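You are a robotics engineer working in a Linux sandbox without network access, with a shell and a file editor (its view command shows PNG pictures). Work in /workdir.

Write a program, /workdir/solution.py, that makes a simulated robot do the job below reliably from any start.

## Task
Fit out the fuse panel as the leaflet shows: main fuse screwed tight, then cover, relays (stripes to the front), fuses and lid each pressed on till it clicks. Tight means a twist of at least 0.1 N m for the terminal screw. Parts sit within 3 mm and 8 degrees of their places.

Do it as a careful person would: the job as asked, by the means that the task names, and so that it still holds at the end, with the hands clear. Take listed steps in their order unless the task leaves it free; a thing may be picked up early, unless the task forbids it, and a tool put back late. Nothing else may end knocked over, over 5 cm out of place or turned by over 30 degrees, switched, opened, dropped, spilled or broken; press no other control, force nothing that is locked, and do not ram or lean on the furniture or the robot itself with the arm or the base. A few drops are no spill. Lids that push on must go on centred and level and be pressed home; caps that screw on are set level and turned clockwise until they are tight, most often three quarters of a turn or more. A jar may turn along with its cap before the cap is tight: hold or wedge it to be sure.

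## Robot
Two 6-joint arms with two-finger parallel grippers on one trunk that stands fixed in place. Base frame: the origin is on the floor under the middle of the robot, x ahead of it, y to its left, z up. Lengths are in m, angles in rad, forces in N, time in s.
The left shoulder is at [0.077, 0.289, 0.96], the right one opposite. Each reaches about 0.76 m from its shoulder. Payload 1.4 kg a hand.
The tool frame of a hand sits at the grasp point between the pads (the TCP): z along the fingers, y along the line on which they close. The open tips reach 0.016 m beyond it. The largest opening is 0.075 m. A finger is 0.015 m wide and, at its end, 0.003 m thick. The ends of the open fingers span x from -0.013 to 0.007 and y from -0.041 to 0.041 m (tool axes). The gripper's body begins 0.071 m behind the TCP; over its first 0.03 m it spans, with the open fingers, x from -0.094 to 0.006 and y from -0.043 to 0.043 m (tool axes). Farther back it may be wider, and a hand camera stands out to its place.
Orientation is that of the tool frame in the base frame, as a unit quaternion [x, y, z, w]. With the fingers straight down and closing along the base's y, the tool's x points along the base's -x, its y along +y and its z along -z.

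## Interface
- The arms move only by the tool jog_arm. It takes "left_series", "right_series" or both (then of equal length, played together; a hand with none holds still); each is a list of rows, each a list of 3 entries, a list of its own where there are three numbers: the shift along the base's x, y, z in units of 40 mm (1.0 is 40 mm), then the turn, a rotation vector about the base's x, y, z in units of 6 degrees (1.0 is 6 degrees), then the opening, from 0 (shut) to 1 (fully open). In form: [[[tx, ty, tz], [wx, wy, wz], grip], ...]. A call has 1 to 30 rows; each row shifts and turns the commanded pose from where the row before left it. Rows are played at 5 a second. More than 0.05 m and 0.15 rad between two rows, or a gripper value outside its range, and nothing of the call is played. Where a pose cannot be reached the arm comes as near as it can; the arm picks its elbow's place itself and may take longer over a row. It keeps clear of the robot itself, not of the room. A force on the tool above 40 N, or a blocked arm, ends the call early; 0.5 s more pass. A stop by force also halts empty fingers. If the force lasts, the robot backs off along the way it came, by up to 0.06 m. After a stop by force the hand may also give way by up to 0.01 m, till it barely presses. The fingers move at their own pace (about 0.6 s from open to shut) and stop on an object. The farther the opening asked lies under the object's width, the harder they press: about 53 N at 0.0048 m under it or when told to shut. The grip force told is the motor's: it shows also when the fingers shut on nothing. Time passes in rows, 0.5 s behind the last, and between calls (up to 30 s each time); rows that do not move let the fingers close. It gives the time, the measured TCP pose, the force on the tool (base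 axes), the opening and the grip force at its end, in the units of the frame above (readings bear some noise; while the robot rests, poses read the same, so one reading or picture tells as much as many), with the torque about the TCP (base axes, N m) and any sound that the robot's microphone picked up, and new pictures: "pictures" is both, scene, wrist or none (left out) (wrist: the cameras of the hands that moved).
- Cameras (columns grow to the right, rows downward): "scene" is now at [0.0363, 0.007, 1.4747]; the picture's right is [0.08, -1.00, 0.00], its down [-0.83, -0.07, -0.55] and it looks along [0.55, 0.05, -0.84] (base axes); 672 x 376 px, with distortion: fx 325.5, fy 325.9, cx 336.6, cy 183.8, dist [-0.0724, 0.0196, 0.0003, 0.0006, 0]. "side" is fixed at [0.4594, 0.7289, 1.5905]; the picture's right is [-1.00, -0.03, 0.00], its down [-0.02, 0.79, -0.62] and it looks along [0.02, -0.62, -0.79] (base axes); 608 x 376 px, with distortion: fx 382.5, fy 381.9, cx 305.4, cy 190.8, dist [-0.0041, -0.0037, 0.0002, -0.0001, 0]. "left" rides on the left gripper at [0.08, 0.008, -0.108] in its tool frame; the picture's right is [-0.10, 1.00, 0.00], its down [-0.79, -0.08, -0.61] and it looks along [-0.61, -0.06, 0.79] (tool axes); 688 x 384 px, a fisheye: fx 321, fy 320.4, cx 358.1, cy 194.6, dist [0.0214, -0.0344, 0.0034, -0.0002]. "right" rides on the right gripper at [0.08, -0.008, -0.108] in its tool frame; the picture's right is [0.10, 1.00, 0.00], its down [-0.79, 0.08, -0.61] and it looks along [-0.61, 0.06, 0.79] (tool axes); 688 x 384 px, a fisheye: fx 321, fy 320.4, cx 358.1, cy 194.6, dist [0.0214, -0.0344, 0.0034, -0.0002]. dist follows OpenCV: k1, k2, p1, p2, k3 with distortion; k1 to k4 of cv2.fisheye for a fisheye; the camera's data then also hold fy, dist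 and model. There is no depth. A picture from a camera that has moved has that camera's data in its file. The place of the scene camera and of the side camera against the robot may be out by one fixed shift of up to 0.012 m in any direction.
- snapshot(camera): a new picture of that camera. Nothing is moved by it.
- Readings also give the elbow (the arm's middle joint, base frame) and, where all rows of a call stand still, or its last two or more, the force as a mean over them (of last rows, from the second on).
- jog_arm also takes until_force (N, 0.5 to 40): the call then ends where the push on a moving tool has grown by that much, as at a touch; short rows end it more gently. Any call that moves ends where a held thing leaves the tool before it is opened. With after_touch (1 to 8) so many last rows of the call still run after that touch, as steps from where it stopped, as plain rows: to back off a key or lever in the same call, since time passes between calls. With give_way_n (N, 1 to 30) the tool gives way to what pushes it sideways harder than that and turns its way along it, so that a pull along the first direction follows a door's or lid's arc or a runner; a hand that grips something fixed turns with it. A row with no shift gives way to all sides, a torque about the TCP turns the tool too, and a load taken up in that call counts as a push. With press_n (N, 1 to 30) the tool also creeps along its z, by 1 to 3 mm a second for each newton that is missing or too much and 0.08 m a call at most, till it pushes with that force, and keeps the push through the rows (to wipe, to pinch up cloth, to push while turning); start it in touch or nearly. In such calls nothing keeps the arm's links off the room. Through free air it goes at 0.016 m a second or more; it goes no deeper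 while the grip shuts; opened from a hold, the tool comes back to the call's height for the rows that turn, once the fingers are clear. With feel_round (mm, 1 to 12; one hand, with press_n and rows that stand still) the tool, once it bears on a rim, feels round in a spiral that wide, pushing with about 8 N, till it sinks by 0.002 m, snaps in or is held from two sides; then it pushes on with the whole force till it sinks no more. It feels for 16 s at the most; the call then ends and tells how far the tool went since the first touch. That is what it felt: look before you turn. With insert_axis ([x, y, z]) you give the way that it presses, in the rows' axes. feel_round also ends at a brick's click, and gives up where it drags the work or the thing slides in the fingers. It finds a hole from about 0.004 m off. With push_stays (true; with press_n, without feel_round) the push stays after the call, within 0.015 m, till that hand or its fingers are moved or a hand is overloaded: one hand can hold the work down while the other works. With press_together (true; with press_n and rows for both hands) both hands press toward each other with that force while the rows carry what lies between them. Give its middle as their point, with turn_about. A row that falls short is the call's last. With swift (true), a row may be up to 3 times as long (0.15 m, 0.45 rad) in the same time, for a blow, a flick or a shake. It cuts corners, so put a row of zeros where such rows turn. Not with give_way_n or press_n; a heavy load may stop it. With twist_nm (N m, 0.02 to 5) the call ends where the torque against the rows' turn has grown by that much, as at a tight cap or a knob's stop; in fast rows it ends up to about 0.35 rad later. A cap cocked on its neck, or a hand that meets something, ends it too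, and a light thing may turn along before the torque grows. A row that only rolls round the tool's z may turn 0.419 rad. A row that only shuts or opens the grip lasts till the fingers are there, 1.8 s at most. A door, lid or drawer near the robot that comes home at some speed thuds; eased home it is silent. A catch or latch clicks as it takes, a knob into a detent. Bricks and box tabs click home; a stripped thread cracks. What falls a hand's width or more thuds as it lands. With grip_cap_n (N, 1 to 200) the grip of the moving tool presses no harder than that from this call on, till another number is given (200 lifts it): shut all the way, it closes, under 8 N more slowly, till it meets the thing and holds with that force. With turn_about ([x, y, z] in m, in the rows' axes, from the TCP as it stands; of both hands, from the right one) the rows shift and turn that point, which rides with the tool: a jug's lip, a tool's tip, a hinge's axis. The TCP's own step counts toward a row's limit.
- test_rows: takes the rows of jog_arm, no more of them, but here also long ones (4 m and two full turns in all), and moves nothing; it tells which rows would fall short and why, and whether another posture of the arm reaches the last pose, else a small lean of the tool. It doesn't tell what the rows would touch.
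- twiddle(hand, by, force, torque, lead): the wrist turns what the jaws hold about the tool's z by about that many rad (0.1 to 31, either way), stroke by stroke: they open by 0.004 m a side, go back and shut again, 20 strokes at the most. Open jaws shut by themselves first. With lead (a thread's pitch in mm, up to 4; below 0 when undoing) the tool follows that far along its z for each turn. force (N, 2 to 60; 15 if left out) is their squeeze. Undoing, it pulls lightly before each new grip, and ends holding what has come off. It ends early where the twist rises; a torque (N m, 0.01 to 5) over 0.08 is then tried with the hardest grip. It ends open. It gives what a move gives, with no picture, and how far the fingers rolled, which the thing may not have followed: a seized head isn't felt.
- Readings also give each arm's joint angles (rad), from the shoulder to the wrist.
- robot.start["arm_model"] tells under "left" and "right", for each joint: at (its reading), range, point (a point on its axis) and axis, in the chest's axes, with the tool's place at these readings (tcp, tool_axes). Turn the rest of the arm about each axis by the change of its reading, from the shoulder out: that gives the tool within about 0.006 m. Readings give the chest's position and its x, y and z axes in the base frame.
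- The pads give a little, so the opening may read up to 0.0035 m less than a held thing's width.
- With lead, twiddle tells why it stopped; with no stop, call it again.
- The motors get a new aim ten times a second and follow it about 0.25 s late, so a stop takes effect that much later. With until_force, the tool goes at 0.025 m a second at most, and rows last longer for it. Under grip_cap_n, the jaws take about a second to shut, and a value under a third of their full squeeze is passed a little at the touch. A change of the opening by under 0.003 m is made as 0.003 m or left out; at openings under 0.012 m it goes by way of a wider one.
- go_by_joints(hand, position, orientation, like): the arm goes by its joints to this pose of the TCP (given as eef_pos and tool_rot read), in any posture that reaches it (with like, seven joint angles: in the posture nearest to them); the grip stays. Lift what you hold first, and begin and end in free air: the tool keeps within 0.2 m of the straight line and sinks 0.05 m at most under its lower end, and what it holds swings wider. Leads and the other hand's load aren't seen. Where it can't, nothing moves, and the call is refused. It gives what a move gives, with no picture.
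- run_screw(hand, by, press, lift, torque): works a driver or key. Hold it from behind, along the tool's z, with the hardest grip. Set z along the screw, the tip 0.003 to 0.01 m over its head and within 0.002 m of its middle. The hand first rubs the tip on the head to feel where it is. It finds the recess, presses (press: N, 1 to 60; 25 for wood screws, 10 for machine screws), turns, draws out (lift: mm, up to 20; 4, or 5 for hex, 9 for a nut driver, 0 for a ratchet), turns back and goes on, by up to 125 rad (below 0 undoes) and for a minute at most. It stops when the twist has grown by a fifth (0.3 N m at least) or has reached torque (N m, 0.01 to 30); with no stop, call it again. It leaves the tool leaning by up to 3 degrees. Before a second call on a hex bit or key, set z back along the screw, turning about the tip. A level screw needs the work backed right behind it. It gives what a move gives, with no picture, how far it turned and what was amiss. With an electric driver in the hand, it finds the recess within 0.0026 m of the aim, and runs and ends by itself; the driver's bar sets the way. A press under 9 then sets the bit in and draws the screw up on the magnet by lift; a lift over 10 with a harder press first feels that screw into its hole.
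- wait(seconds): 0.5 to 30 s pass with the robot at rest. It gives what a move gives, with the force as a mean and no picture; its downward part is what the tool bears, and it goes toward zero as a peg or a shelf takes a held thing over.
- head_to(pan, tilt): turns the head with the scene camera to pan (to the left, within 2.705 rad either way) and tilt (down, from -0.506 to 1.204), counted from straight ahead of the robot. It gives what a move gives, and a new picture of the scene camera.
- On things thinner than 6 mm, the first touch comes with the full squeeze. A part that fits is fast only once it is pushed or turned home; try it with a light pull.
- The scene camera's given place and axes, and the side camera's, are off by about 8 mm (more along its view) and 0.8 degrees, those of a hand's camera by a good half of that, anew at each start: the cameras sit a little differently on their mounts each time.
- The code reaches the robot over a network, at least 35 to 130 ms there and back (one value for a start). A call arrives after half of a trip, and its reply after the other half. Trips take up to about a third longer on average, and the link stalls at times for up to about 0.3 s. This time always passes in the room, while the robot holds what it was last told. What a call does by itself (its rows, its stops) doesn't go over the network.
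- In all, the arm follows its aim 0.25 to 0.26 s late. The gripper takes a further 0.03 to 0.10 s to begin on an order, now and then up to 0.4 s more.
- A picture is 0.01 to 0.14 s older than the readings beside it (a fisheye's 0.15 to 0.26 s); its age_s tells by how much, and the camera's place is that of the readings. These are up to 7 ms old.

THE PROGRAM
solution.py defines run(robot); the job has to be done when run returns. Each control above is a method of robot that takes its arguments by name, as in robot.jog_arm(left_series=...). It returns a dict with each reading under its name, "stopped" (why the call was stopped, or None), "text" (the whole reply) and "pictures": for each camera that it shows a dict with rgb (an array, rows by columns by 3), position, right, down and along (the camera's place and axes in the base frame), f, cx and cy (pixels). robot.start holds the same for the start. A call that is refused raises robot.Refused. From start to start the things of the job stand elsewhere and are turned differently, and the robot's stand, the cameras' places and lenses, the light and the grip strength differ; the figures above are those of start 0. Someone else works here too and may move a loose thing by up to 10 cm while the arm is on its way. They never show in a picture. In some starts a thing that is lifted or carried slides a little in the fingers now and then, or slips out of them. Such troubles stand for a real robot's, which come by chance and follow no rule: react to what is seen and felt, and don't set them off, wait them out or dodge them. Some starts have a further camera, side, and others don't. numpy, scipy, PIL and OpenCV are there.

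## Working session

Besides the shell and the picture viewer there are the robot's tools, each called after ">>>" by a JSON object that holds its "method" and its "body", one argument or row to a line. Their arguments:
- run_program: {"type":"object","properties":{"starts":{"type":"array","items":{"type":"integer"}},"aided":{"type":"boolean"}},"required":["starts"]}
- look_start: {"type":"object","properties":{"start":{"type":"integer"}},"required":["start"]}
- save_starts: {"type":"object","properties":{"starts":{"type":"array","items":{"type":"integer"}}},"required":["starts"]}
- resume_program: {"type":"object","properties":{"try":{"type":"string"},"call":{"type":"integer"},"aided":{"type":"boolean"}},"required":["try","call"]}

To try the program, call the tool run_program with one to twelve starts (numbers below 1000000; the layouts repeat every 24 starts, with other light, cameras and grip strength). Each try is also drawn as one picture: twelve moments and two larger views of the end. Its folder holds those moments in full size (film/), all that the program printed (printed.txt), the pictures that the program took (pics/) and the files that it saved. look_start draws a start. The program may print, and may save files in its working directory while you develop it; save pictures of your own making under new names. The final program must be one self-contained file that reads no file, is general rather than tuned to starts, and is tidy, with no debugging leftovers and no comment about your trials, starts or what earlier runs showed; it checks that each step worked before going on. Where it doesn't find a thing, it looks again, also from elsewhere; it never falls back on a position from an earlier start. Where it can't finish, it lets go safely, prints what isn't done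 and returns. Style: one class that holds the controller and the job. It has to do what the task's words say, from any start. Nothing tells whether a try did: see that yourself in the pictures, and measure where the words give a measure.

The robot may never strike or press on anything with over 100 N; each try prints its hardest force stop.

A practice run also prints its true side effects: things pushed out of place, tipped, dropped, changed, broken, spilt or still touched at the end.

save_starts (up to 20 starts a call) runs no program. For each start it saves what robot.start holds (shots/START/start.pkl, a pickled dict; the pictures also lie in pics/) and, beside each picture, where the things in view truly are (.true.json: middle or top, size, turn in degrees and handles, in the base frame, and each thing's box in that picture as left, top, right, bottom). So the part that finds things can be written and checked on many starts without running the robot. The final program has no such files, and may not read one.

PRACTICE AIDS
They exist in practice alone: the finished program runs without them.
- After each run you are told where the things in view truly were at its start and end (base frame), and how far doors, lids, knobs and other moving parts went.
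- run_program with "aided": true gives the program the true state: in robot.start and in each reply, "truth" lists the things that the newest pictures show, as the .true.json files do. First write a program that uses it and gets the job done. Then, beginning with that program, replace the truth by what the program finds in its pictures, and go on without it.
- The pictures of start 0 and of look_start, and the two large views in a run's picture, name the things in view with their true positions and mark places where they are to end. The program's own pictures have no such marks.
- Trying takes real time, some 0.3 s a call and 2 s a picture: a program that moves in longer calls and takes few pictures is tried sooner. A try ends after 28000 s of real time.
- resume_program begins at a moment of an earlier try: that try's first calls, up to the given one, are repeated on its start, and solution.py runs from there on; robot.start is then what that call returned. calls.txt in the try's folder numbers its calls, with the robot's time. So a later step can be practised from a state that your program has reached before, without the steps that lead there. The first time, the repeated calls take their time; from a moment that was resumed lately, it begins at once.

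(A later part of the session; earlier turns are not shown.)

```bash
cd /workdir; cat dev/ctl.py
```

```text
from models import *

CAMERA_MOUNT = {"right": frame((0.0800, -0.0077, -0.1070), turn((-0.534, -0.484, 1.4157))),
                "left": frame((0.0800, 0.0078, -0.1060), turn((-0.496, -0.547, 1.6020)))}
JITTER = spread(0.8, 0.17)
FUSE_RACK = (("orange", "green", "orange", "yellow"), ("yellow", "blue", "green", "red"))
RELAY_RACK = (("white", "blue"), ("white", "brown"))


class Trouble(Exception):
    pass


class Base:
    def __init__(self, robot):
        self.robot = robot
        self.now = robot.start
        self.grip = {hand: 1.0 for hand in SIDE}
        self.aim = {hand: self.reading(hand) for hand in SIDE}
        self.sag = {hand: np.zeros(6) for hand in SIDE}
        self.errors = {hand: ARM_GUESS.copy() for hand in SIDE}
        self.doubt = {hand: np.diag(ARM_DOUBT ** 2) for hand in SIDE}
        self.local = {hand: np.eye(4) for hand in SIDE}
        self.mount = dict(CAMERA_MOUNT)
        self.clicked = False
        self.learnt = set()
        self.things = {}
        self.add("panel", panel_model(), at=flat(z=PLATE))
        for name, part in (("fuse rack", rack_model(159.3)), ("relay rack", rack_model(119.6)), ("tray", tray_model()),
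                           ("cover", cover_model()), ("lid", lid_model()), ("stand", stand_model()),
                           ("leaflet", leaflet_model())):
            self.add(name, part, at=flat(z=TABLE))
        self.add("driver", driver_model(), "stand", flat(0, 0, 6.5 * MM))
        self.add("main fuse", main_fuse_model(), "tray", flat(0, 0, 20 * MM))
        for k, x in enumerate((22, -22)):
            self.add(f"screw {k}", screw_model(), "tray", flat(x * MM, -58 * MM, 23.5 * MM))
        for r, row in enumerate(FUSE_RACK):
            for c, colour in enumerate(row):
                self.add(f"fuse {r}{c}", fuse_model(colour), "fuse rack", flat(0.024 - 0.048 * r, 0.054 - 0.036 * c, 0.026))
        for r, row in enumerate(RELAY_RACK):
            for c, colour in enumerate(row):
                self.add(f"relay {r}{c}", relay_model(colour), "relay rack", flat(0.026 - 0.052 * r, 0.03 - 0.06 * c, 0.026, c * (2 * r - 1) * np.pi / 2))

    def note(self, *words):
        pass

    # ------------------------------------------------------------ what is where
    def add(self, name, part, on=None, at=None):
        self.things[name] = SimpleNamespace(name=name, model=part, on=on, at=at, surveyed=None, found=False, fast=False, lost=False,
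                                            home=None, goal=None, tilt=None)

    def pose(self, name):
        if name is None or name in SIDE:
            return np.eye(4) if name is None else self.tool(name)
        return self.pose(self.things[name].on) @ self.things[name].at

    def root(self, name):
        on = self.things[name].on
        return name if on is None or on in SIDE else self.root(on)

    def attach(self, name, on, pose=None):
        thing = self.things[name]
        thing.on, thing.at = on, inverse(self.pose(on)) @ (self.pose(name) if pose is None else pose)

    def assembly(self, name, without=()):
        return joined((np.eye(4), self.things[name].model), *[(thing.at, self.assembly(thing.name, without))
                      for thing in self.things.values() if thing.on == name and thing.name not in without])

    def held(self, hand):
        return next((thing for thing in self.things.values() if thing.on == hand), None)

    def obstacles(self, without=()):
        return [(self.pose(name) @ inner, corners) for name, thing in self.things.items()
                if thing.on not in SIDE and name not in without for inner, corners in thing.model.bulk]

    # ------------------------------------------------------------ the arms
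    def reading(self, hand):
        return frame(self.now[f"{hand}_eef_pos"], Rotation.from_quat(self.now[f"{hand}_tool_rot"]).as_matrix())

    def opening(self, hand):
        return self.now[f"{hand}_opening"]

    def tool(self, hand):
        return self.local[hand] @ true_tool(hand, self.reading(hand), self.errors[hand])

    def as_read(self, hand, goal, rounds=3):
        """What the arm reads when its tool is truly at goal."""
        goal = read = inverse(self.local[hand]) @ goal
        for _ in range(rounds):
            read = nudged(read, gap(true_tool(hand, read, self.errors[hand]), goal))
        return read

    def play(self, hand, poses, still=0, look=False, **options):
        """Takes the hand's aim through poses (as read), one a row where a row can go that far."""
        path, pace = [self.aim[hand]], 3 if options.get("swift") else 1
        for pose in poses:
            path += straight(path[-1], pose, 0.048 * pace, 0.145 * pace)
        steps = [gap(a, b) for a, b in zip(path, path[1:])]
        if look and steps and np.linalg.norm(steps[-1][:3]) > 6 * MM:
            # A sudden stop leaves the arm swinging, the more so the farther it reaches.
            steps[-1:] = 0.7 * steps[-1], 0.3 * steps[-1]
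            still = max(still, 1 + (np.linalg.norm(path[-1][:3, 3] - arm_base(hand)) > 0.66))
        steps += [np.zeros(6)] * max(still, look)
        rows = [[(step[:3] / 0.04).tolist(), (step[3:] / (6 * DEG)).tolist(), self.grip[hand]] for step in steps]
        self.aim[hand] = path[-1]
        while rows:
            batch, rows = rows[:30], rows[30:]
            pictures = {"pictures": "wrist"} if look and not rows else {}
            self.now = self.robot.jog_arm(**{f"{hand}_series": batch}, **options, **pictures)
            self.clicked |= "snap" in self.now["text"] or "click" in self.now["text"]
            if self.now["stopped"]:
                self.aim[hand] = nudged(self.reading(hand), self.sag[hand])
                self.check_grip(hand)
                break
        return self.now["stopped"]

    def trim(self, hand, share):
        """Takes up a share of the gap that sag and friction leave between the aim and the arm."""
        change = share * gap(self.aim[hand], self.reading(hand))
        self.aim[hand], self.sag[hand] = nudged(self.aim[hand], change), self.sag[hand] + change

    def set_opening(self, hand, opening):
        self.grip[hand] = float(opening / FULL_OPENING)
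        self.play(hand, [], 1)

    def move(self, hand, goal, step=0.02, trim=0.6, **options):
        self.trim(hand, trim)
        return self.play(hand, straight(self.aim[hand], self.as_read(hand, goal), step), **options)

    def miss(self, hand, goal, point=(0, 0, 0.016)):
        return gap(self.tool(hand) @ frame(point), goal @ frame(point))

    def clearance(self, hand, tools, opening, boxes, load=None):
        points, room = hand_points(opening)
        if load is not None:
            extra = carry(load.at, box_points(load.model))
            points, room = np.vstack([points, extra]), np.r_[room, np.zeros(len(extra))]
        return min((distances(carry(tool, points), boxes) - room).min() for tool in tools)

    def travel(self, hand, goal, look=False):
        """Goes to goal over the top of whatever is in the way."""
        self.trim(hand, 0.7)
        start, end, boxes = self.aim[hand], self.as_read(hand, goal), self.obstacles()
        best = None
        for lift in (0, 0.015, 0.03, 0.05, 0.075, 0.1, 0.13):
            height = min(start[2, 3], end[2, 3]) + lift
            up, down = (raised(pose, max(height - pose[2, 3], 0)) for pose in (start, end))
            across = swept(hand, up, down)
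            truly = [true_tool(hand, pose, self.errors[hand]) for pose in across]
            tools = [pose for a, b in zip(truly, truly[1:]) for pose in straight(a, b, 0.012)] or truly
            room = self.clearance(hand, tools, max(self.opening(hand), self.grip[hand] * FULL_OPENING), boxes, self.held(hand))
            if best is None or room > best[0]:
                best = room, (straight(start, up) if height > start[2, 3] else []) + across + (straight(down, end) if height > end[2, 3] else [])
            if room > 0.02:
                break
        self.note("travel room", best[0] / MM, "lift", lift)
        if best[0] < -3 * MM or joint_margin(hand, end) < -0.15:
            raise Trouble(f"the {hand} arm has no free way to its goal")
        path = [start]
        for pose in best[1]:
            path += straight(path[-1], arm_chain(hand, within_limits(hand, pose))[0], 0.045, 0.14)
        if self.play(hand, path[1:], look=look):
            if self.held(hand):
                self.play(hand, [], 3)
            raise Trouble(f"the {hand} arm was stopped on its way: {self.now['stopped']}")

    def park(self, hand):
        goal = leaning((0.25, -0.47 * SIDE[hand], 0.97))
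        if np.linalg.norm(gap(self.tool(hand), goal)[:3]) > 0.05:
            self.travel(hand, goal)

    # ------------------------------------------------------------ seeing
    def wrist_view(self, hand):
        if hand not in (self.now.get("pictures") or ()):
            self.play(hand, [], look=True)
        view = make_view(self.now["pictures"][hand])
        view.hand, view.read, view.opening = hand, self.reading(hand), self.opening(hand)
        self.aim_view(view, self.tool(hand))
        hulls = hand_hulls(view.opening)
        view.shade = np.zeros(view.rgb.shape[:2], np.float32)
        for hull in hulls:
            self.shade(view, carry(self.tool(hand), hull))
        return view

    def aim_view(self, view, tool):
        view.pose = tool @ self.mount[view.hand]
        view.blockers = [hull_solid(carry(tool, hull), 0.8 * MM) for hull in hand_hulls(view.opening)]

    def shade(self, view, points):
        middles = (points[:, None] + points[None]).reshape(-1, 3) / 2
        cv2.fillConvexPoly(view.shade, cv2.convexHull(np.round(project(view, middles)).astype(np.int32)), 1.0)

    def find_mount(self, hand):
        """Finds where the hand's camera truly sits, from the outline of the fingers in its pictures."""
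        tool, doubt, found = np.eye(4), spread(6, 0.5), 0
        for opening in (0.075, 0.04, 0.02, 0.06, 0.03):
            self.grip[hand] = opening / FULL_OPENING
            self.play(hand, [], 2, look=True)
            view = self.wrist_view(hand)
            view.pose, view.blockers = CAMERA_MOUNT[hand], []
            shifts = [(0, 0, 0)] if found else [(0, 0, 0), *(np.vstack([np.eye(3), -np.eye(3)]) * 7 * MM)]
            fits = [fit_edges(view, finger_model(view.opening), tool, doubt, start=frame(shift) @ tool,
                              reaches=(4, 3, 2, 2) if found else (14, 10, 7, 5, 3, 2, 2)) for shift in shifts]
            fit = max(fits, key=lambda fit: fit.match)
            self.note("mount", hand, fit.match, gap(np.eye(4), fit.pose) / MM)
            if fit.match > 0.65:
                tool, doubt, found = fit.pose, np.linalg.inv(np.linalg.inv(doubt) + fit.information), found + 1
            if found == 2:
                self.mount[hand] = inverse(tool) @ CAMERA_MOUNT[hand]
                return
        raise Trouble(f"the {hand} camera does not show the fingers")

    def survey(self):
        """Finds roughly, with the scene camera, the things that stand on the table."""
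        for hand in SIDE:
            self.park(hand)
        self.now = self.robot.head_to(pan=0.0, tilt=0.95)
        view = make_view(self.now["pictures"]["scene"])
        view.shade = np.zeros(view.rgb.shape[:2], np.float32)
        for name in ("panel", "leaflet", "stand", "fuse rack", "relay rack", "tray", "cover", "lid"):
            thing, part = self.things[name], self.assembly(name)
            if thing.on is None and (thing.surveyed is None or name not in ("panel", "leaflet")):
                yaws = np.arange(-30, 31, 2) if name in ("panel", "leaflet") else np.arange(-90, 90, 6)
                around, span = flat(0.58, 0, thing.at[2, 3]), np.array([0.33, 0.56])
                if thing.surveyed is not None:
                    around, span, yaws = thing.at, 0.14, yaw_of(thing.at) / DEG + np.arange(-48, 49, 6)
                pose, score = search(view, part, around, span, yaws * DEG, 3 * MM)
                self.note("survey", name, pose[:2, 3], yaw_of(pose) / DEG, score)
                if thing.surveyed is None or np.linalg.norm(gap(thing.surveyed, pose)[:2]) > 0.008:
                    thing.at, thing.surveyed, thing.found = pose, pose, False
            for inner, corners in part.bulk:
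                self.shade(view, carry(self.pose(name) @ inner, np.array(np.meshgrid(*corners.T)).reshape(3, -1).T))

    def blockers(self, without):
        return [planes for name, thing in self.things.items() if name not in without and self.root(name) not in without
                and name not in ("leaflet",) for planes in solids_of(thing.model, self.pose(name), -0.5 * MM)]

    def locate(self, view, name, without=(), span=0.02, learn=True, within=np.inf):
        """Fits a thing that stands on the table to a hand's picture, and learns from it how the arm errs."""
        hand, thing, part = view.hand, self.things[name], self.assembly(name, without)
        errors, before = self.errors[hand], self.local[hand]
        self.local[hand] = np.eye(4)
        tool = true_tool(hand, view.read, errors)
        self.aim_view(view, tool)
        slopes = np.array([gap(tool, true_tool(hand, view.read, errors + 1e-6 * row)) / 1e-6 for row in np.eye(len(errors))]).T
        blockers = self.blockers([name]) + [planes for other in without for planes in solids_of(self.things[other].model, self.pose(other), -1 * MM)]

        def starts():
            yield thing.at, NARROW
            yield thing.at, WIDE
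            yaws = yaw_of(thing.at) + (np.arange(-6, 7, 2) if name == "panel" else np.arange(-45, 46, 5)) * DEG
            for height in (0, -0.012, 0.012) if name == "panel" else (0,):
                found = search(view, self.assembly(name), raised(thing.at, height), span, yaws, 2 * MM)[0]
                yield found, WIDE
            for x, y in ((5, 0), (-5, 0), (0, 5), (0, -5)) if name != "panel" else ():
                yield flat(x * MM, y * MM) @ found, NARROW

        best = None
        for start, reaches in starts():
            prior = thing.at if name == "panel" else start
            over = lever(tool[:3, 3], prior[:3, 3])
            doubt = over @ (slopes @ self.doubt[hand] @ slopes.T + JITTER) @ over.T
            if name != "panel":
                doubt += spread(np.array([6, 6, 0.2]), np.array([0.1, 0.1, 4]))
            fit = fit_edges(view, part, prior, doubt, blockers, start, reaches)
            if best is None or merit(fit) > merit(best[0]):
                best = fit, prior, over, doubt
            if fit.match > (0.62 if span < 0.04 else 0.75) and fit.count > 60:
                break
        fit, prior, over, doubt = best
        self.note("locate", name, fit.match, fit.count, gap(thing.at, fit.pose)[:3] / MM, gap(thing.at, fit.pose)[3:] / DEG)
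        self.shown(view, part, fit.pose, blockers)
        shift = np.linalg.norm(carry(fit.pose @ inverse(thing.at), tool[:3, 3]) - tool[:3, 3])
        self.note("   shift", shift / MM)
        if fit.match < (0.52 if name == "panel" and shift > 5 * MM else 0.44) or fit.count < 30 or shift > within:
            self.local[hand] = before
            self.aim_view(view, self.tool(hand))
            return False
        gain = learn * self.doubt[hand] @ (over @ slopes).T @ np.linalg.inv(doubt)
        self.errors[hand] = errors - gain @ gap(prior, fit.pose)
        self.doubt[hand] = self.doubt[hand] - gain @ (doubt - np.linalg.inv(np.linalg.inv(doubt) + fit.information)) @ gain.T
        seen = true_tool(hand, view.read, self.errors[hand]) @ inverse(tool) @ fit.pose
        if name != "panel":
            thing.at = flat(seen[0, 3], seen[1, 3], thing.at[2, 3], yaw_of(seen))
        self.local[hand] = thing.at @ inverse(seen)
        self.aim_view(view, self.tool(hand))
        return True

    def shown(self, view, part, pose, blockers=()):
        pass

    def reachable(self, hand, goal):
        return joint_margin(hand, self.as_read(hand, goal, 1))

    def learn_arm(self, hand):
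        """Looks at the panel from a few sides."""
        panel, side, learnt = self.pose("panel"), SIDE[hand], 0
        for x, y, z, heading, tilt in ((-30, 20, 140, 10, 10), (-10, 40, 90, 45, 25), (-10, 60, 70, -25, 30), (0, 20, 60, 20, 45),
                                       (-60, 0, 170, 0, 15), (-40, 80, 110, 30, 20), (-20, 0, 100, 0, 30)):
            place = carry(panel, np.array([x, -side * y, z]) * MM)
            goal = next((pose for pose in (leaning(place, side * heading * DEG, (tilt + more) * DEG) for more in range(0, 40, 5))
                         if self.reachable(hand, pose) > 0.1), None)
            if goal is None:
                continue
            self.travel(hand, goal, look=True)
            learnt += self.locate(self.wrist_view(hand), "panel", span=0.05 if learnt < 2 else 0.02)
            if learnt == 4:
                self.learnt.add(hand)
                self.things["panel"].found = True
                return
        raise Trouble(f"the {hand} camera does not find the panel")
```

```bash
cd /workdir; sed -n 1,360p dev/job.py
```

```text
from ctl import *

CORNER = np.array([6, 0, 17.3]) * MM


def sizes(sides, **millimetres):
    return SimpleNamespace(sides=sides, **{key: value * MM for key, value in millimetres.items()})


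# For each kind of part: from how many sides it can be taken, its width there, its top and foot, how deep the fingers
# take it, and the heights over its seat at which it first hovers and at which it sticks if amiss.
KINDS = {
    "main": sizes(2, width=18.6, top=10.5, foot=-3.8, depth=9, hover=25, entry=2.7),
    "screw": sizes(24, width=11.0, top=4.5, foot=-11.5, depth=6.3, hover=25, entry=6),
    "driver": sizes(4, width=33.8, top=95, foot=0, depth=35, hover=50, entry=33.5),
    "cover": sizes(2, width=28.8, top=29.3, foot=0, depth=15, hover=38, entry=17),
    "relay": sizes(4, width=27.5, top=26, foot=-11, depth=14, hover=32, entry=11),
    "fuse": sizes(2, width=8.7, top=21.8, foot=-12.5, depth=13, hover=32, entry=12.5),
    "lid": sizes(2, width=69.4, top=63.9, foot=0, depth=13, hover=48, entry=8.4),
}

# The places on the panel, as the leaflet shows them.
POSTS = [flat(x * MM, -113 * MM, 15.3 * MM) for x in (25.4, -25.4)]
RELAY_PLACES = [("blue", 24, -24), ("white", 24, -70), ("white", -24, -24), ("brown", -24, -70)]
FUSE_PLACES = [("green", 24, 112), ("yellow", 24, 81), ("red", 24, 50), ("orange", 24, 19),
               ("blue", -24, 112), ("orange", -24, 81), ("yellow", -24, 50), ("green", -24, 19)]
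SLIDES = [(0, 5, 0), (0, -5, 0), (5, 0, 0), (-5, 0, 0), (0, 0, 10), (0, 0, -10), (0, 0, 20), (0, 0, -20)]
TILTS = (*range(0, 51, 5), 53, 55, *range(57, 64))
THREAD, HEAD, STROKE, TIGHT = 5.7 * MM, 4.5 * MM, 98 * DEG, 0.27


def kind(name):
    return KINDS[name.split()[0]]


def both_ways(x, y, z):
    return [flat(x * MM, y * MM, z * MM, yaw) for yaw in (0, np.pi)]


def colour_of(part):
    return part.spots[0][0]


def pinch(floor, ahead, heading, tilt):
    """The tool pose at which the fingers' lowest corner is at the height floor and so far ahead of the z axis."""
    tool = leaning((0, 0, 0), 0, tilt)
    return flat(yaw=heading) @ frame(np.array([ahead, 0, floor]) - carry(tool, CORNER)) @ tool


def grasp_of(name, heading, tilt, depth):
    size = kind(name)
    if name == "driver":
        return leaning((0, 0, 73 * MM), heading, tilt)
    ahead = depth / 2 * np.tan(tilt) - 6 * MM / np.cos(tilt)
    if size is KINDS["screw"]:
        ahead = -3.5 * MM / np.tan(2 * max(tilt, 20 * DEG))
    return pinch(size.top - depth, ahead, heading, tilt)


def tilt_of(tool):
    return np.arccos(np.clip(-tool[2, 2], -1, 1))


def heading_of(tool):
    return np.arctan2(-tool[0, 1], tool[1, 1])


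def cramp(margin):
    return 3 * max(0.45 - margin, 0) + 6 * max(0.2 - margin, 0)


def eased(start, end, count):
    share = np.arange(1, count + 1) / count
    return start + (end - start) * (share / 2 + (1 - np.cos(np.pi * share)) / 4)


class Job(Base):
    # ------------------------------------------------------------ finding the parts
    def fit_part(self, view, name, doubt, reaches=NARROW, start=None):
        prior = self.pose(name)
        blockers = [planes for other, thing in self.things.items() if other not in (name, "leaflet")
                    for planes in solids_of(thing.model, self.pose(other), 0.3 * MM)]
        fit = fit_edges(view, self.things[name].model, prior, doubt, blockers, start, reaches)
        self.note("fit", name, fit.match, fit.count, gap(np.eye(4), inverse(prior) @ fit.pose) / ([MM] * 3 + [DEG] * 3))
        self.shown(view, self.things[name].model, fit.pose, blockers)
        return fit

    def loose_on(self, root):
        return [name for name in ("driver", "main fuse") if self.things[name].on == root and not self.things[name].found]

    def use(self, hand):
        """Takes the other hand out of the way, and gets to know this one."""
        self.park("left" if hand == "right" else "right")
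        if hand not in self.learnt:
            self.learn_arm(hand)

    def overlook(self, root):
        """Finds a thing that stands on the table, and what it carries, with the nearer hand's camera."""
        place = self.pose(root)[:3, 3] * (1, 1, 0) + (0, 0, TABLE + 0.125)
        hand = min(SIDE, key=lambda hand: np.linalg.norm(place - arm_base(hand)))
        self.use(hand)
        away = (place - arm_base(hand)) * (1, 1, 0)
        for swing, rise in ((0, 0), (20, 0.03), (-20, -0.005)):
            poses = (leaning(place + (0, 0, rise) - back * away, np.arctan2(away[1], away[0]) + swing * DEG, tilt * DEG)
                     for back in np.arange(0.03, 0.4, 0.04) for tilt in (10, 15, 20, 25, 30))
            self.travel(hand, next(pose for pose in poses if self.reachable(hand, pose) > 0.15), look=True)
            view = self.wrist_view(hand)
            if self.locate(view, root, self.loose_on(root), span=0.05):
                for name in self.loose_on(root):
                    self.fit_loose(view, name)
                if root.endswith("rack"):
                    self.read_rack(view, root)
                self.things[root].found = True
                return
        raise Trouble(f"the {root} is not where it was seen")

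    def read_rack(self, view, rack):
        """Tells the parts in a rack apart by their colours, and finds on which side a relay has its stripe."""
        parts = [thing for thing in self.things.values() if thing.on == rack]
        models = [thing.model for thing in parts]

        def shows(thing, corners, yaw=0.0):
            points = [point for _, point, _ in painted(None, corners, (5, 5, 1), inset=0)]
            return sample(view.rgb, project(view, carry(self.pose(thing.name) @ flat(yaw=yaw), points))[None])[0]

        tops = [shows(thing, box(18, 5, (kind(thing.name).top / MM,) * 2)) for thing in parts]
        fits = np.array([[likeness(view, colour_of(part), top).mean() for part in models] for top in tops])
        self.note("colours", np.diag(fits), fits.max(1))
        for row, column in zip(*linear_sum_assignment(fits + 0.2 * np.eye(len(parts)), maximize=True)):
            parts[row].model = models[column]
        for thing in parts if rack == "relay rack" else ():
            light = [shows(thing, box((-10.5, -8.7), 12, (26, 26)), side * np.pi / 2).mean() for side in range(4)]
            self.note("stripe", thing.name, np.array(light))
            thing.at = thing.at @ flat(yaw=np.argmin(np.multiply(light, (0.7, 1, 1, 1))) * np.pi / 2)

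    def fit_loose(self, view, name):
        """Finds how the driver stands in its hole, or the main fuse lies on its rests."""
        pose = self.pose(name)
        if name == "driver":
            over = lever(carry(pose, (0, 0, 0.02)), pose[:3, 3])
            doubt = over @ spread(np.array([1.5, 1.5, 1]), np.array([1.5, 1.5, 30])) @ over.T
            starts = [pose @ flat(yaw=yaw * DEG) for yaw in (0, 30, -30)]
        else:
            doubt = spread(np.array([3, 3, 0.7]), np.array([0.5, 2, 6]), pose[:3, :3])
            seen = search(view, self.things[name].model, pose, 0.012, [yaw_of(pose)], MM)[0]
            starts = [pose] + [seen @ flat(yaw=yaw * DEG) for yaw in (0, 10, -10)]
        fit = max((self.fit_part(view, name, doubt, start=start) for start in starts), key=lambda fit: fit.match)
        if fit.match > 0.35:
            self.attach(name, self.things[name].on, fit.pose)

    def sight(self, hand, name, learn=True, span=0.02):
        """Makes sure of where a thing is, from close by. A picture that surprises is taken again: the arm may have shaken."""
        root = self.root(name)
        loose = self.loose_on(root)
        for within in (4.5 * MM, np.inf, np.inf):
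            if within > 1:
                self.play(hand, [], 2, look=True)
            view = self.wrist_view(hand)
            if self.held(hand) and len(visible_marks(view, self.assembly(root, loose), self.pose(root), self.blockers([root]))) < 55:
                self.note("out of sight", root)
                return view
            if self.locate(view, root, loose, span, learn, within):
                if name in loose and name != "driver":
                    self.fit_loose(view, name)
                return view
        self.things[root].found = False
        raise Trouble(f"the {root} does not show where it should")

    def check_grip(self, hand):
        thing = self.held(hand)
        if thing and self.opening(hand) < kind(thing.name).width - 5 * MM:
            self.attach(thing.name, None)
            thing.lost = True
            self.set_opening(hand, min(kind(thing.name).width + 7 * MM, FULL_OPENING))
            raise Trouble(f"the {thing.name} has left the fingers")

    def check_hold(self, hand):
        """Finds from the hand's picture how the held thing now sits in the fingers."""
        self.check_grip(hand)
        thing, tool = self.held(hand), self.tool(hand)
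        if not len(thing.model.marks):
            return
        view, pose, axes = self.wrist_view(hand), self.pose(thing.name), turn((0, 0, heading_of(tool)))
        pads = frame(carry(tool, (0, 0, 0.008)), axes)
        over = lever(pads[:3, 3], pose[:3, 3])

        def fit_within(shift, angle, reaches, ahead=0, up=0, pivot=0):
            start = pads @ frame((ahead * MM, 0, up * MM), turn((0, pivot * DEG, 0))) @ inverse(pads) @ pose
            return self.fit_part(view, thing.name, over @ spread(np.array(shift), np.array(angle), axes) @ over.T, reaches, start)

        def fit_freely(shift, angle, enough):
            fits = [fit_within(shift, angle, WIDE + (2, 2))]
            if fits[0].match < enough:
                fits += [fit_within(shift, angle, WIDE + (2, 2), *start) for start in SLIDES]
            return max(fits, key=merit)

        if thing.name == "driver":
            fit = fit_freely((8, 1, 8), (1, 10, 1), 0.74)
        else:
            skew, pivot = (1.5, 2.5) if thing.name == "lid" else (0.2, 0.2)
            fit = fit_within((0.3, 0.4, 0.8), (skew, pivot, skew), NARROW)
            slid = fit_freely((2.5, 0.8, 3), (2 * skew, 6, 2 * skew), 0.55 * (fit.match < 0.55))
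            if merit(slid) > 1.55 * merit(fit):
                self.note("SLID", gap(fit.pose, slid.pose)[:3] / MM, gap(fit.pose, slid.pose)[3:] / DEG)
                fit = slid
        if fit.match > 0.4:
            self.attach(thing.name, hand, fit.pose)

    # ------------------------------------------------------------ choosing a grasp
    def grasps(self, name, pose, tilts=TILTS, skews=(0,), backs=(0,)):
        """The grasps of a thing at pose that an arm can reach, the best first. Taken askew, the main fuse is held
        from corner to corner, while the cover turns as the fingers shut. A grasp may also lie nearer to the thing's end."""
        size, options = kind(name), []
        for hand, side, tilt, skew, back in itertools.product(SIDE, range(size.sides), np.array(tilts) * DEG, np.array(skews) * DEG, backs):
            spot = flat(yaw=side * 2 * np.pi / size.sides) @ flat(-back)
            depth = 9 * MM if skew else size.depth
            grasp, hold = (spot @ grasp_of(name, share * skew, tilt, depth) for share in (1, 0.25))
            across = (size.width + (depth * np.tan(tilt) + 12 * MM * np.cos(tilt)) * abs(np.sin(skew))) / np.cos(skew)
            least = size.width
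            if skew and name == "main fuse":
                grasp = hold = spot @ pinch(size.top - depth, MM, skew, tilt)
                across = least = size.width * np.cos(skew) + 27.8 * MM * abs(np.sin(skew))
            if joint_margin(hand, pose @ grasp) > -0.3 and across < 70 * MM:
                margin = min(self.reachable(hand, raised(pose @ grasp, lift)) for lift in (0, 0.04))
                if margin > 0.04:
                    options.append(SimpleNamespace(
                        hand=hand, grasp=grasp, hold=hold, tilt=tilt, skew=skew, margin=margin, widths=(least - 5 * MM, across + 2.5 * MM),
                        opening=min(across + 11 * MM, FULL_OPENING), cost=cramp(margin) + abs(tilt - 15 * DEG) + 2.5 * abs(skew) + 10 * back))
        return sorted(options, key=lambda option: option.cost)

    def roomy(self, option, tool, boxes):
        return self.clearance(option.hand, [tool], option.opening, boxes) > 0.3 * MM

    def plan(self, name, pose, seats, grasps=None):
        """The best grasp with which a hand can take the thing from pose to one of the seats, or None."""
        best, boxes = None, self.obstacles([name])
        for option in self.grasps(name, pose) if grasps is None else grasps:
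            if best and option.cost > best.cost:
                break
            if self.roomy(option, pose @ option.grasp, boxes):
                for seat in seats:
                    if joint_margin(option.hand, seat @ option.hold) > -0.3:
                        margin = min(self.reachable(option.hand, raised(seat @ option.hold, lift)) for lift in (0, 0.04))
                        cost = option.cost + cramp(margin)
                        if margin > 0.04 and (best is None or cost < best.cost) and self.roomy(option, seat @ option.hold, boxes):
                            best = SimpleNamespace(**{**vars(option), "cost": cost}, seat=seat)
        return best

    def stopovers(self, name):
        """On what the thing could be set down to be taken anew, and a list of poses for each place there."""
        if name == "main fuse":
            return "panel", [[self.pose("panel") @ flat(0, y * MM, -kind(name).foot, yaw * DEG) for yaw in range(0, 360, 15)]
                             for y in (-47, 0, 35)]
        return None, self.free_spots(name) if name.split()[0] in ("cover", "relay", "lid") else []

    def free_spots(self, name):
        panel = self.pose("panel")
        spots = np.array([(panel[0, 3] + x, panel[1, 3] + y, TABLE) for x in np.arange(-0.16, 0.15, 0.02) for y in np.arange(-0.5, 0.51, 0.02)])
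        columns = [(pose, corners + [[0, 0, -1], [0, 0, 1]]) for pose, corners in self.obstacles([name, "leaflet"])]
        room = distances(spots + (0, 0, 0.2), columns) - np.linalg.norm(box_points(self.things[name].model)[:, :2], axis=1).max()
        base = min((arm_base(hand) for hand in SIDE), key=lambda base: np.linalg.norm(base - self.pose(name)[:3, 3]))
        away = (spots - base)[:, :2]
        cost = np.linalg.norm(spots - self.pose(name)[:3, 3], axis=1) + 2 * np.abs(np.hypot(*away.T) - 0.5) - 3 * np.minimum(room, 0.04)
        yaws = [(side + swing) * DEG for side in range(0, 360, 360 // min(kind(name).sides, 4)) for swing in (-25, 0, 25)]
        return [[flat(*spots[k, :2], TABLE - kind(name).foot, np.arctan2(*away[k, ::-1]) + yaw) for yaw in yaws]
                for k in np.argsort(cost) if room[k] > 0.012][:60:3]

    def plan_stopover(self, name, seats):
        """A plan that sets the thing down, nearer or turned, so that it can go on from there to a seat."""
        pose, boxes, plans = self.pose(name), self.obstacles([name]), []
        rough = {"cover": (range(-50, 51, 10), (0, 11 * MM, 22 * MM)), "main fuse": ((0, 45, -45, 56, -56, 67, -67), (0,))}
        grasps = self.grasps(name, pose, TILTS[4:], *rough[name]) if name in rough else self.grasps(name, pose)
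        grasps = list(itertools.islice((option for option in grasps if self.roomy(option, pose @ option.grasp, boxes)), 8))
        holder, places = self.stopovers(name)
        for poses in places:
            for stopover in poses:
                first = self.plan(name, pose, [stopover], grasps)
                second = first and self.plan(name, stopover, seats)
                if second:
                    plans.append((first.cost + second.cost, SimpleNamespace(**vars(first), holder=holder)))
            if len(plans) > 8:
                break
        return min(plans, key=lambda plan: plan[0])[1] if plans else None

    # ------------------------------------------------------------ taking, setting down and pressing
    def pick(self, name, plan):
        hand, size = plan.hand, kind(name)
        self.note("pick", name, hand, "tilt", plan.tilt / DEG, "heading", heading_of(self.pose(name) @ plan.grasp) / DEG, "margin", plan.margin)
        self.use(hand)
        self.grip[hand] = plan.opening / FULL_OPENING
        expected = self.pose(name)
        tool = expected @ plan.grasp
        self.travel(hand, tool @ flat(z=-0.075) if name == "driver" else raised(tool, size.depth + 0.022), look=True)
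        self.sight(hand, name, span=0.02 if self.root(name) == "panel" else 0.11)
        change = gap(expected, self.pose(name))
        if np.linalg.norm(change[:3]) > 0.012 or abs(change[5]) > 8 * DEG or self.reachable(hand, self.pose(name) @ plan.grasp) < 0.02:
            self.note("MOVED", name, change[:3] / MM, change[5] / DEG)
            return
        self.move(hand, raised(self.pose(name) @ plan.grasp, min(size.depth + 3 * MM, 0.018)), look=True)
        self.sight(hand, name)
        self.trim(hand, 0.6)
        self.play(hand, [self.as_read(hand, raised(self.pose(name) @ plan.grasp, height))
                         for height in np.linspace(min(size.depth, 0.015), -0.5 * MM, 4)])
        if np.linalg.norm(gap(self.pose(name) @ plan.grasp, self.tool(hand))[:3]) > 4 * MM:
            raise Trouble(f"the fingers did not get round the {name}")
        self.grip[hand] = 0.0
        if plan.skew:
            self.play(hand, [], 6, grip_cap_n=5)
            self.force(hand, "gently")
        self.play(hand, [], 1, grip_cap_n=200)
        self.force(hand, "shut")
        if not plan.widths[0] < self.opening(hand) < plan.widths[1]:
            self.set_opening(hand, plan.opening)
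            raise Trouble(f"the fingers did not shut on the {name}")
        # The pads centre and square the thing; along them it stays as it was met.
        off = gap(np.eye(4), inverse(self.pose(name) @ plan.grasp) @ self.tool(hand))
        self.note("hold", name, off[:3] / MM, off[3:] / DEG)
        self.things[name].home = self.things[name].on, self.things[name].at
        self.things[name].tilt = plan.tilt
        self.things[name].on = hand
        self.things[name].at = inverse(plan.hold @ nudged(np.eye(4), off * (1, 0, 1, 0, 1, 0)))
        self.move(hand, raised(self.tool(hand), size.entry + 6 * MM), 8 * MM, trim=1)
        self.check_grip(hand)

    def holding(self, hand, pose, force=0.0):
        """The aim that puts the held thing at pose and pushes it down with force."""
        at = self.held(hand).at
        return pushing(hand, self.as_read(hand, pose @ inverse(at)), at[:3, 3], (0, 0, -force))

    def height(self, hand, seat):
        """How far the held thing is over its seat."""
        off = gap(np.eye(4), inverse(seat) @ self.pose(self.held(hand).name))
        self.note("off seat", off[:3] / MM, off[3:] / DEG, "F", np.array(self.now[f"{hand}_contact_force"]), self.now["t"])
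        return off[2]

    def line_up(self, hand, root, seat, heights):
        """Brings the held thing over a seat on root, nearer and nearer, looking at both each time."""
        name = self.held(hand).name
        for k, height in enumerate(heights):
            goal = raised(self.pose(root) @ seat, height) @ inverse(self.things[name].at)
            if k == 0 and np.linalg.norm(gap(self.tool(hand), goal)[:2]) > 0.01:
                self.travel(hand, goal, look=True)
            else:
                self.move(hand, goal, 0.01, look=True)
            self.sight(hand, root)
            self.check_hold(hand)
            self.height(hand, self.pose(root) @ seat)
        return self.pose(root) @ seat

    def seen_off(self, hand, root, place):
        """The held thing's shift from place as the camera shows it: under load the readings are no guide."""
        local = self.local[hand]
        self.sight(hand, root, learn=False)
        self.height(hand, self.pose(root) @ place)
        off, self.local[hand] = (inverse(self.pose(root) @ place) @ self.pose(self.held(hand).name))[:3, 3], local
        return off

    def enter(self, hand, root, seat):
        """Lowers the held thing into its seat on root. Where it meets the rim, it is lifted and tried at the next likely spot."""
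        name = self.held(hand).name
```

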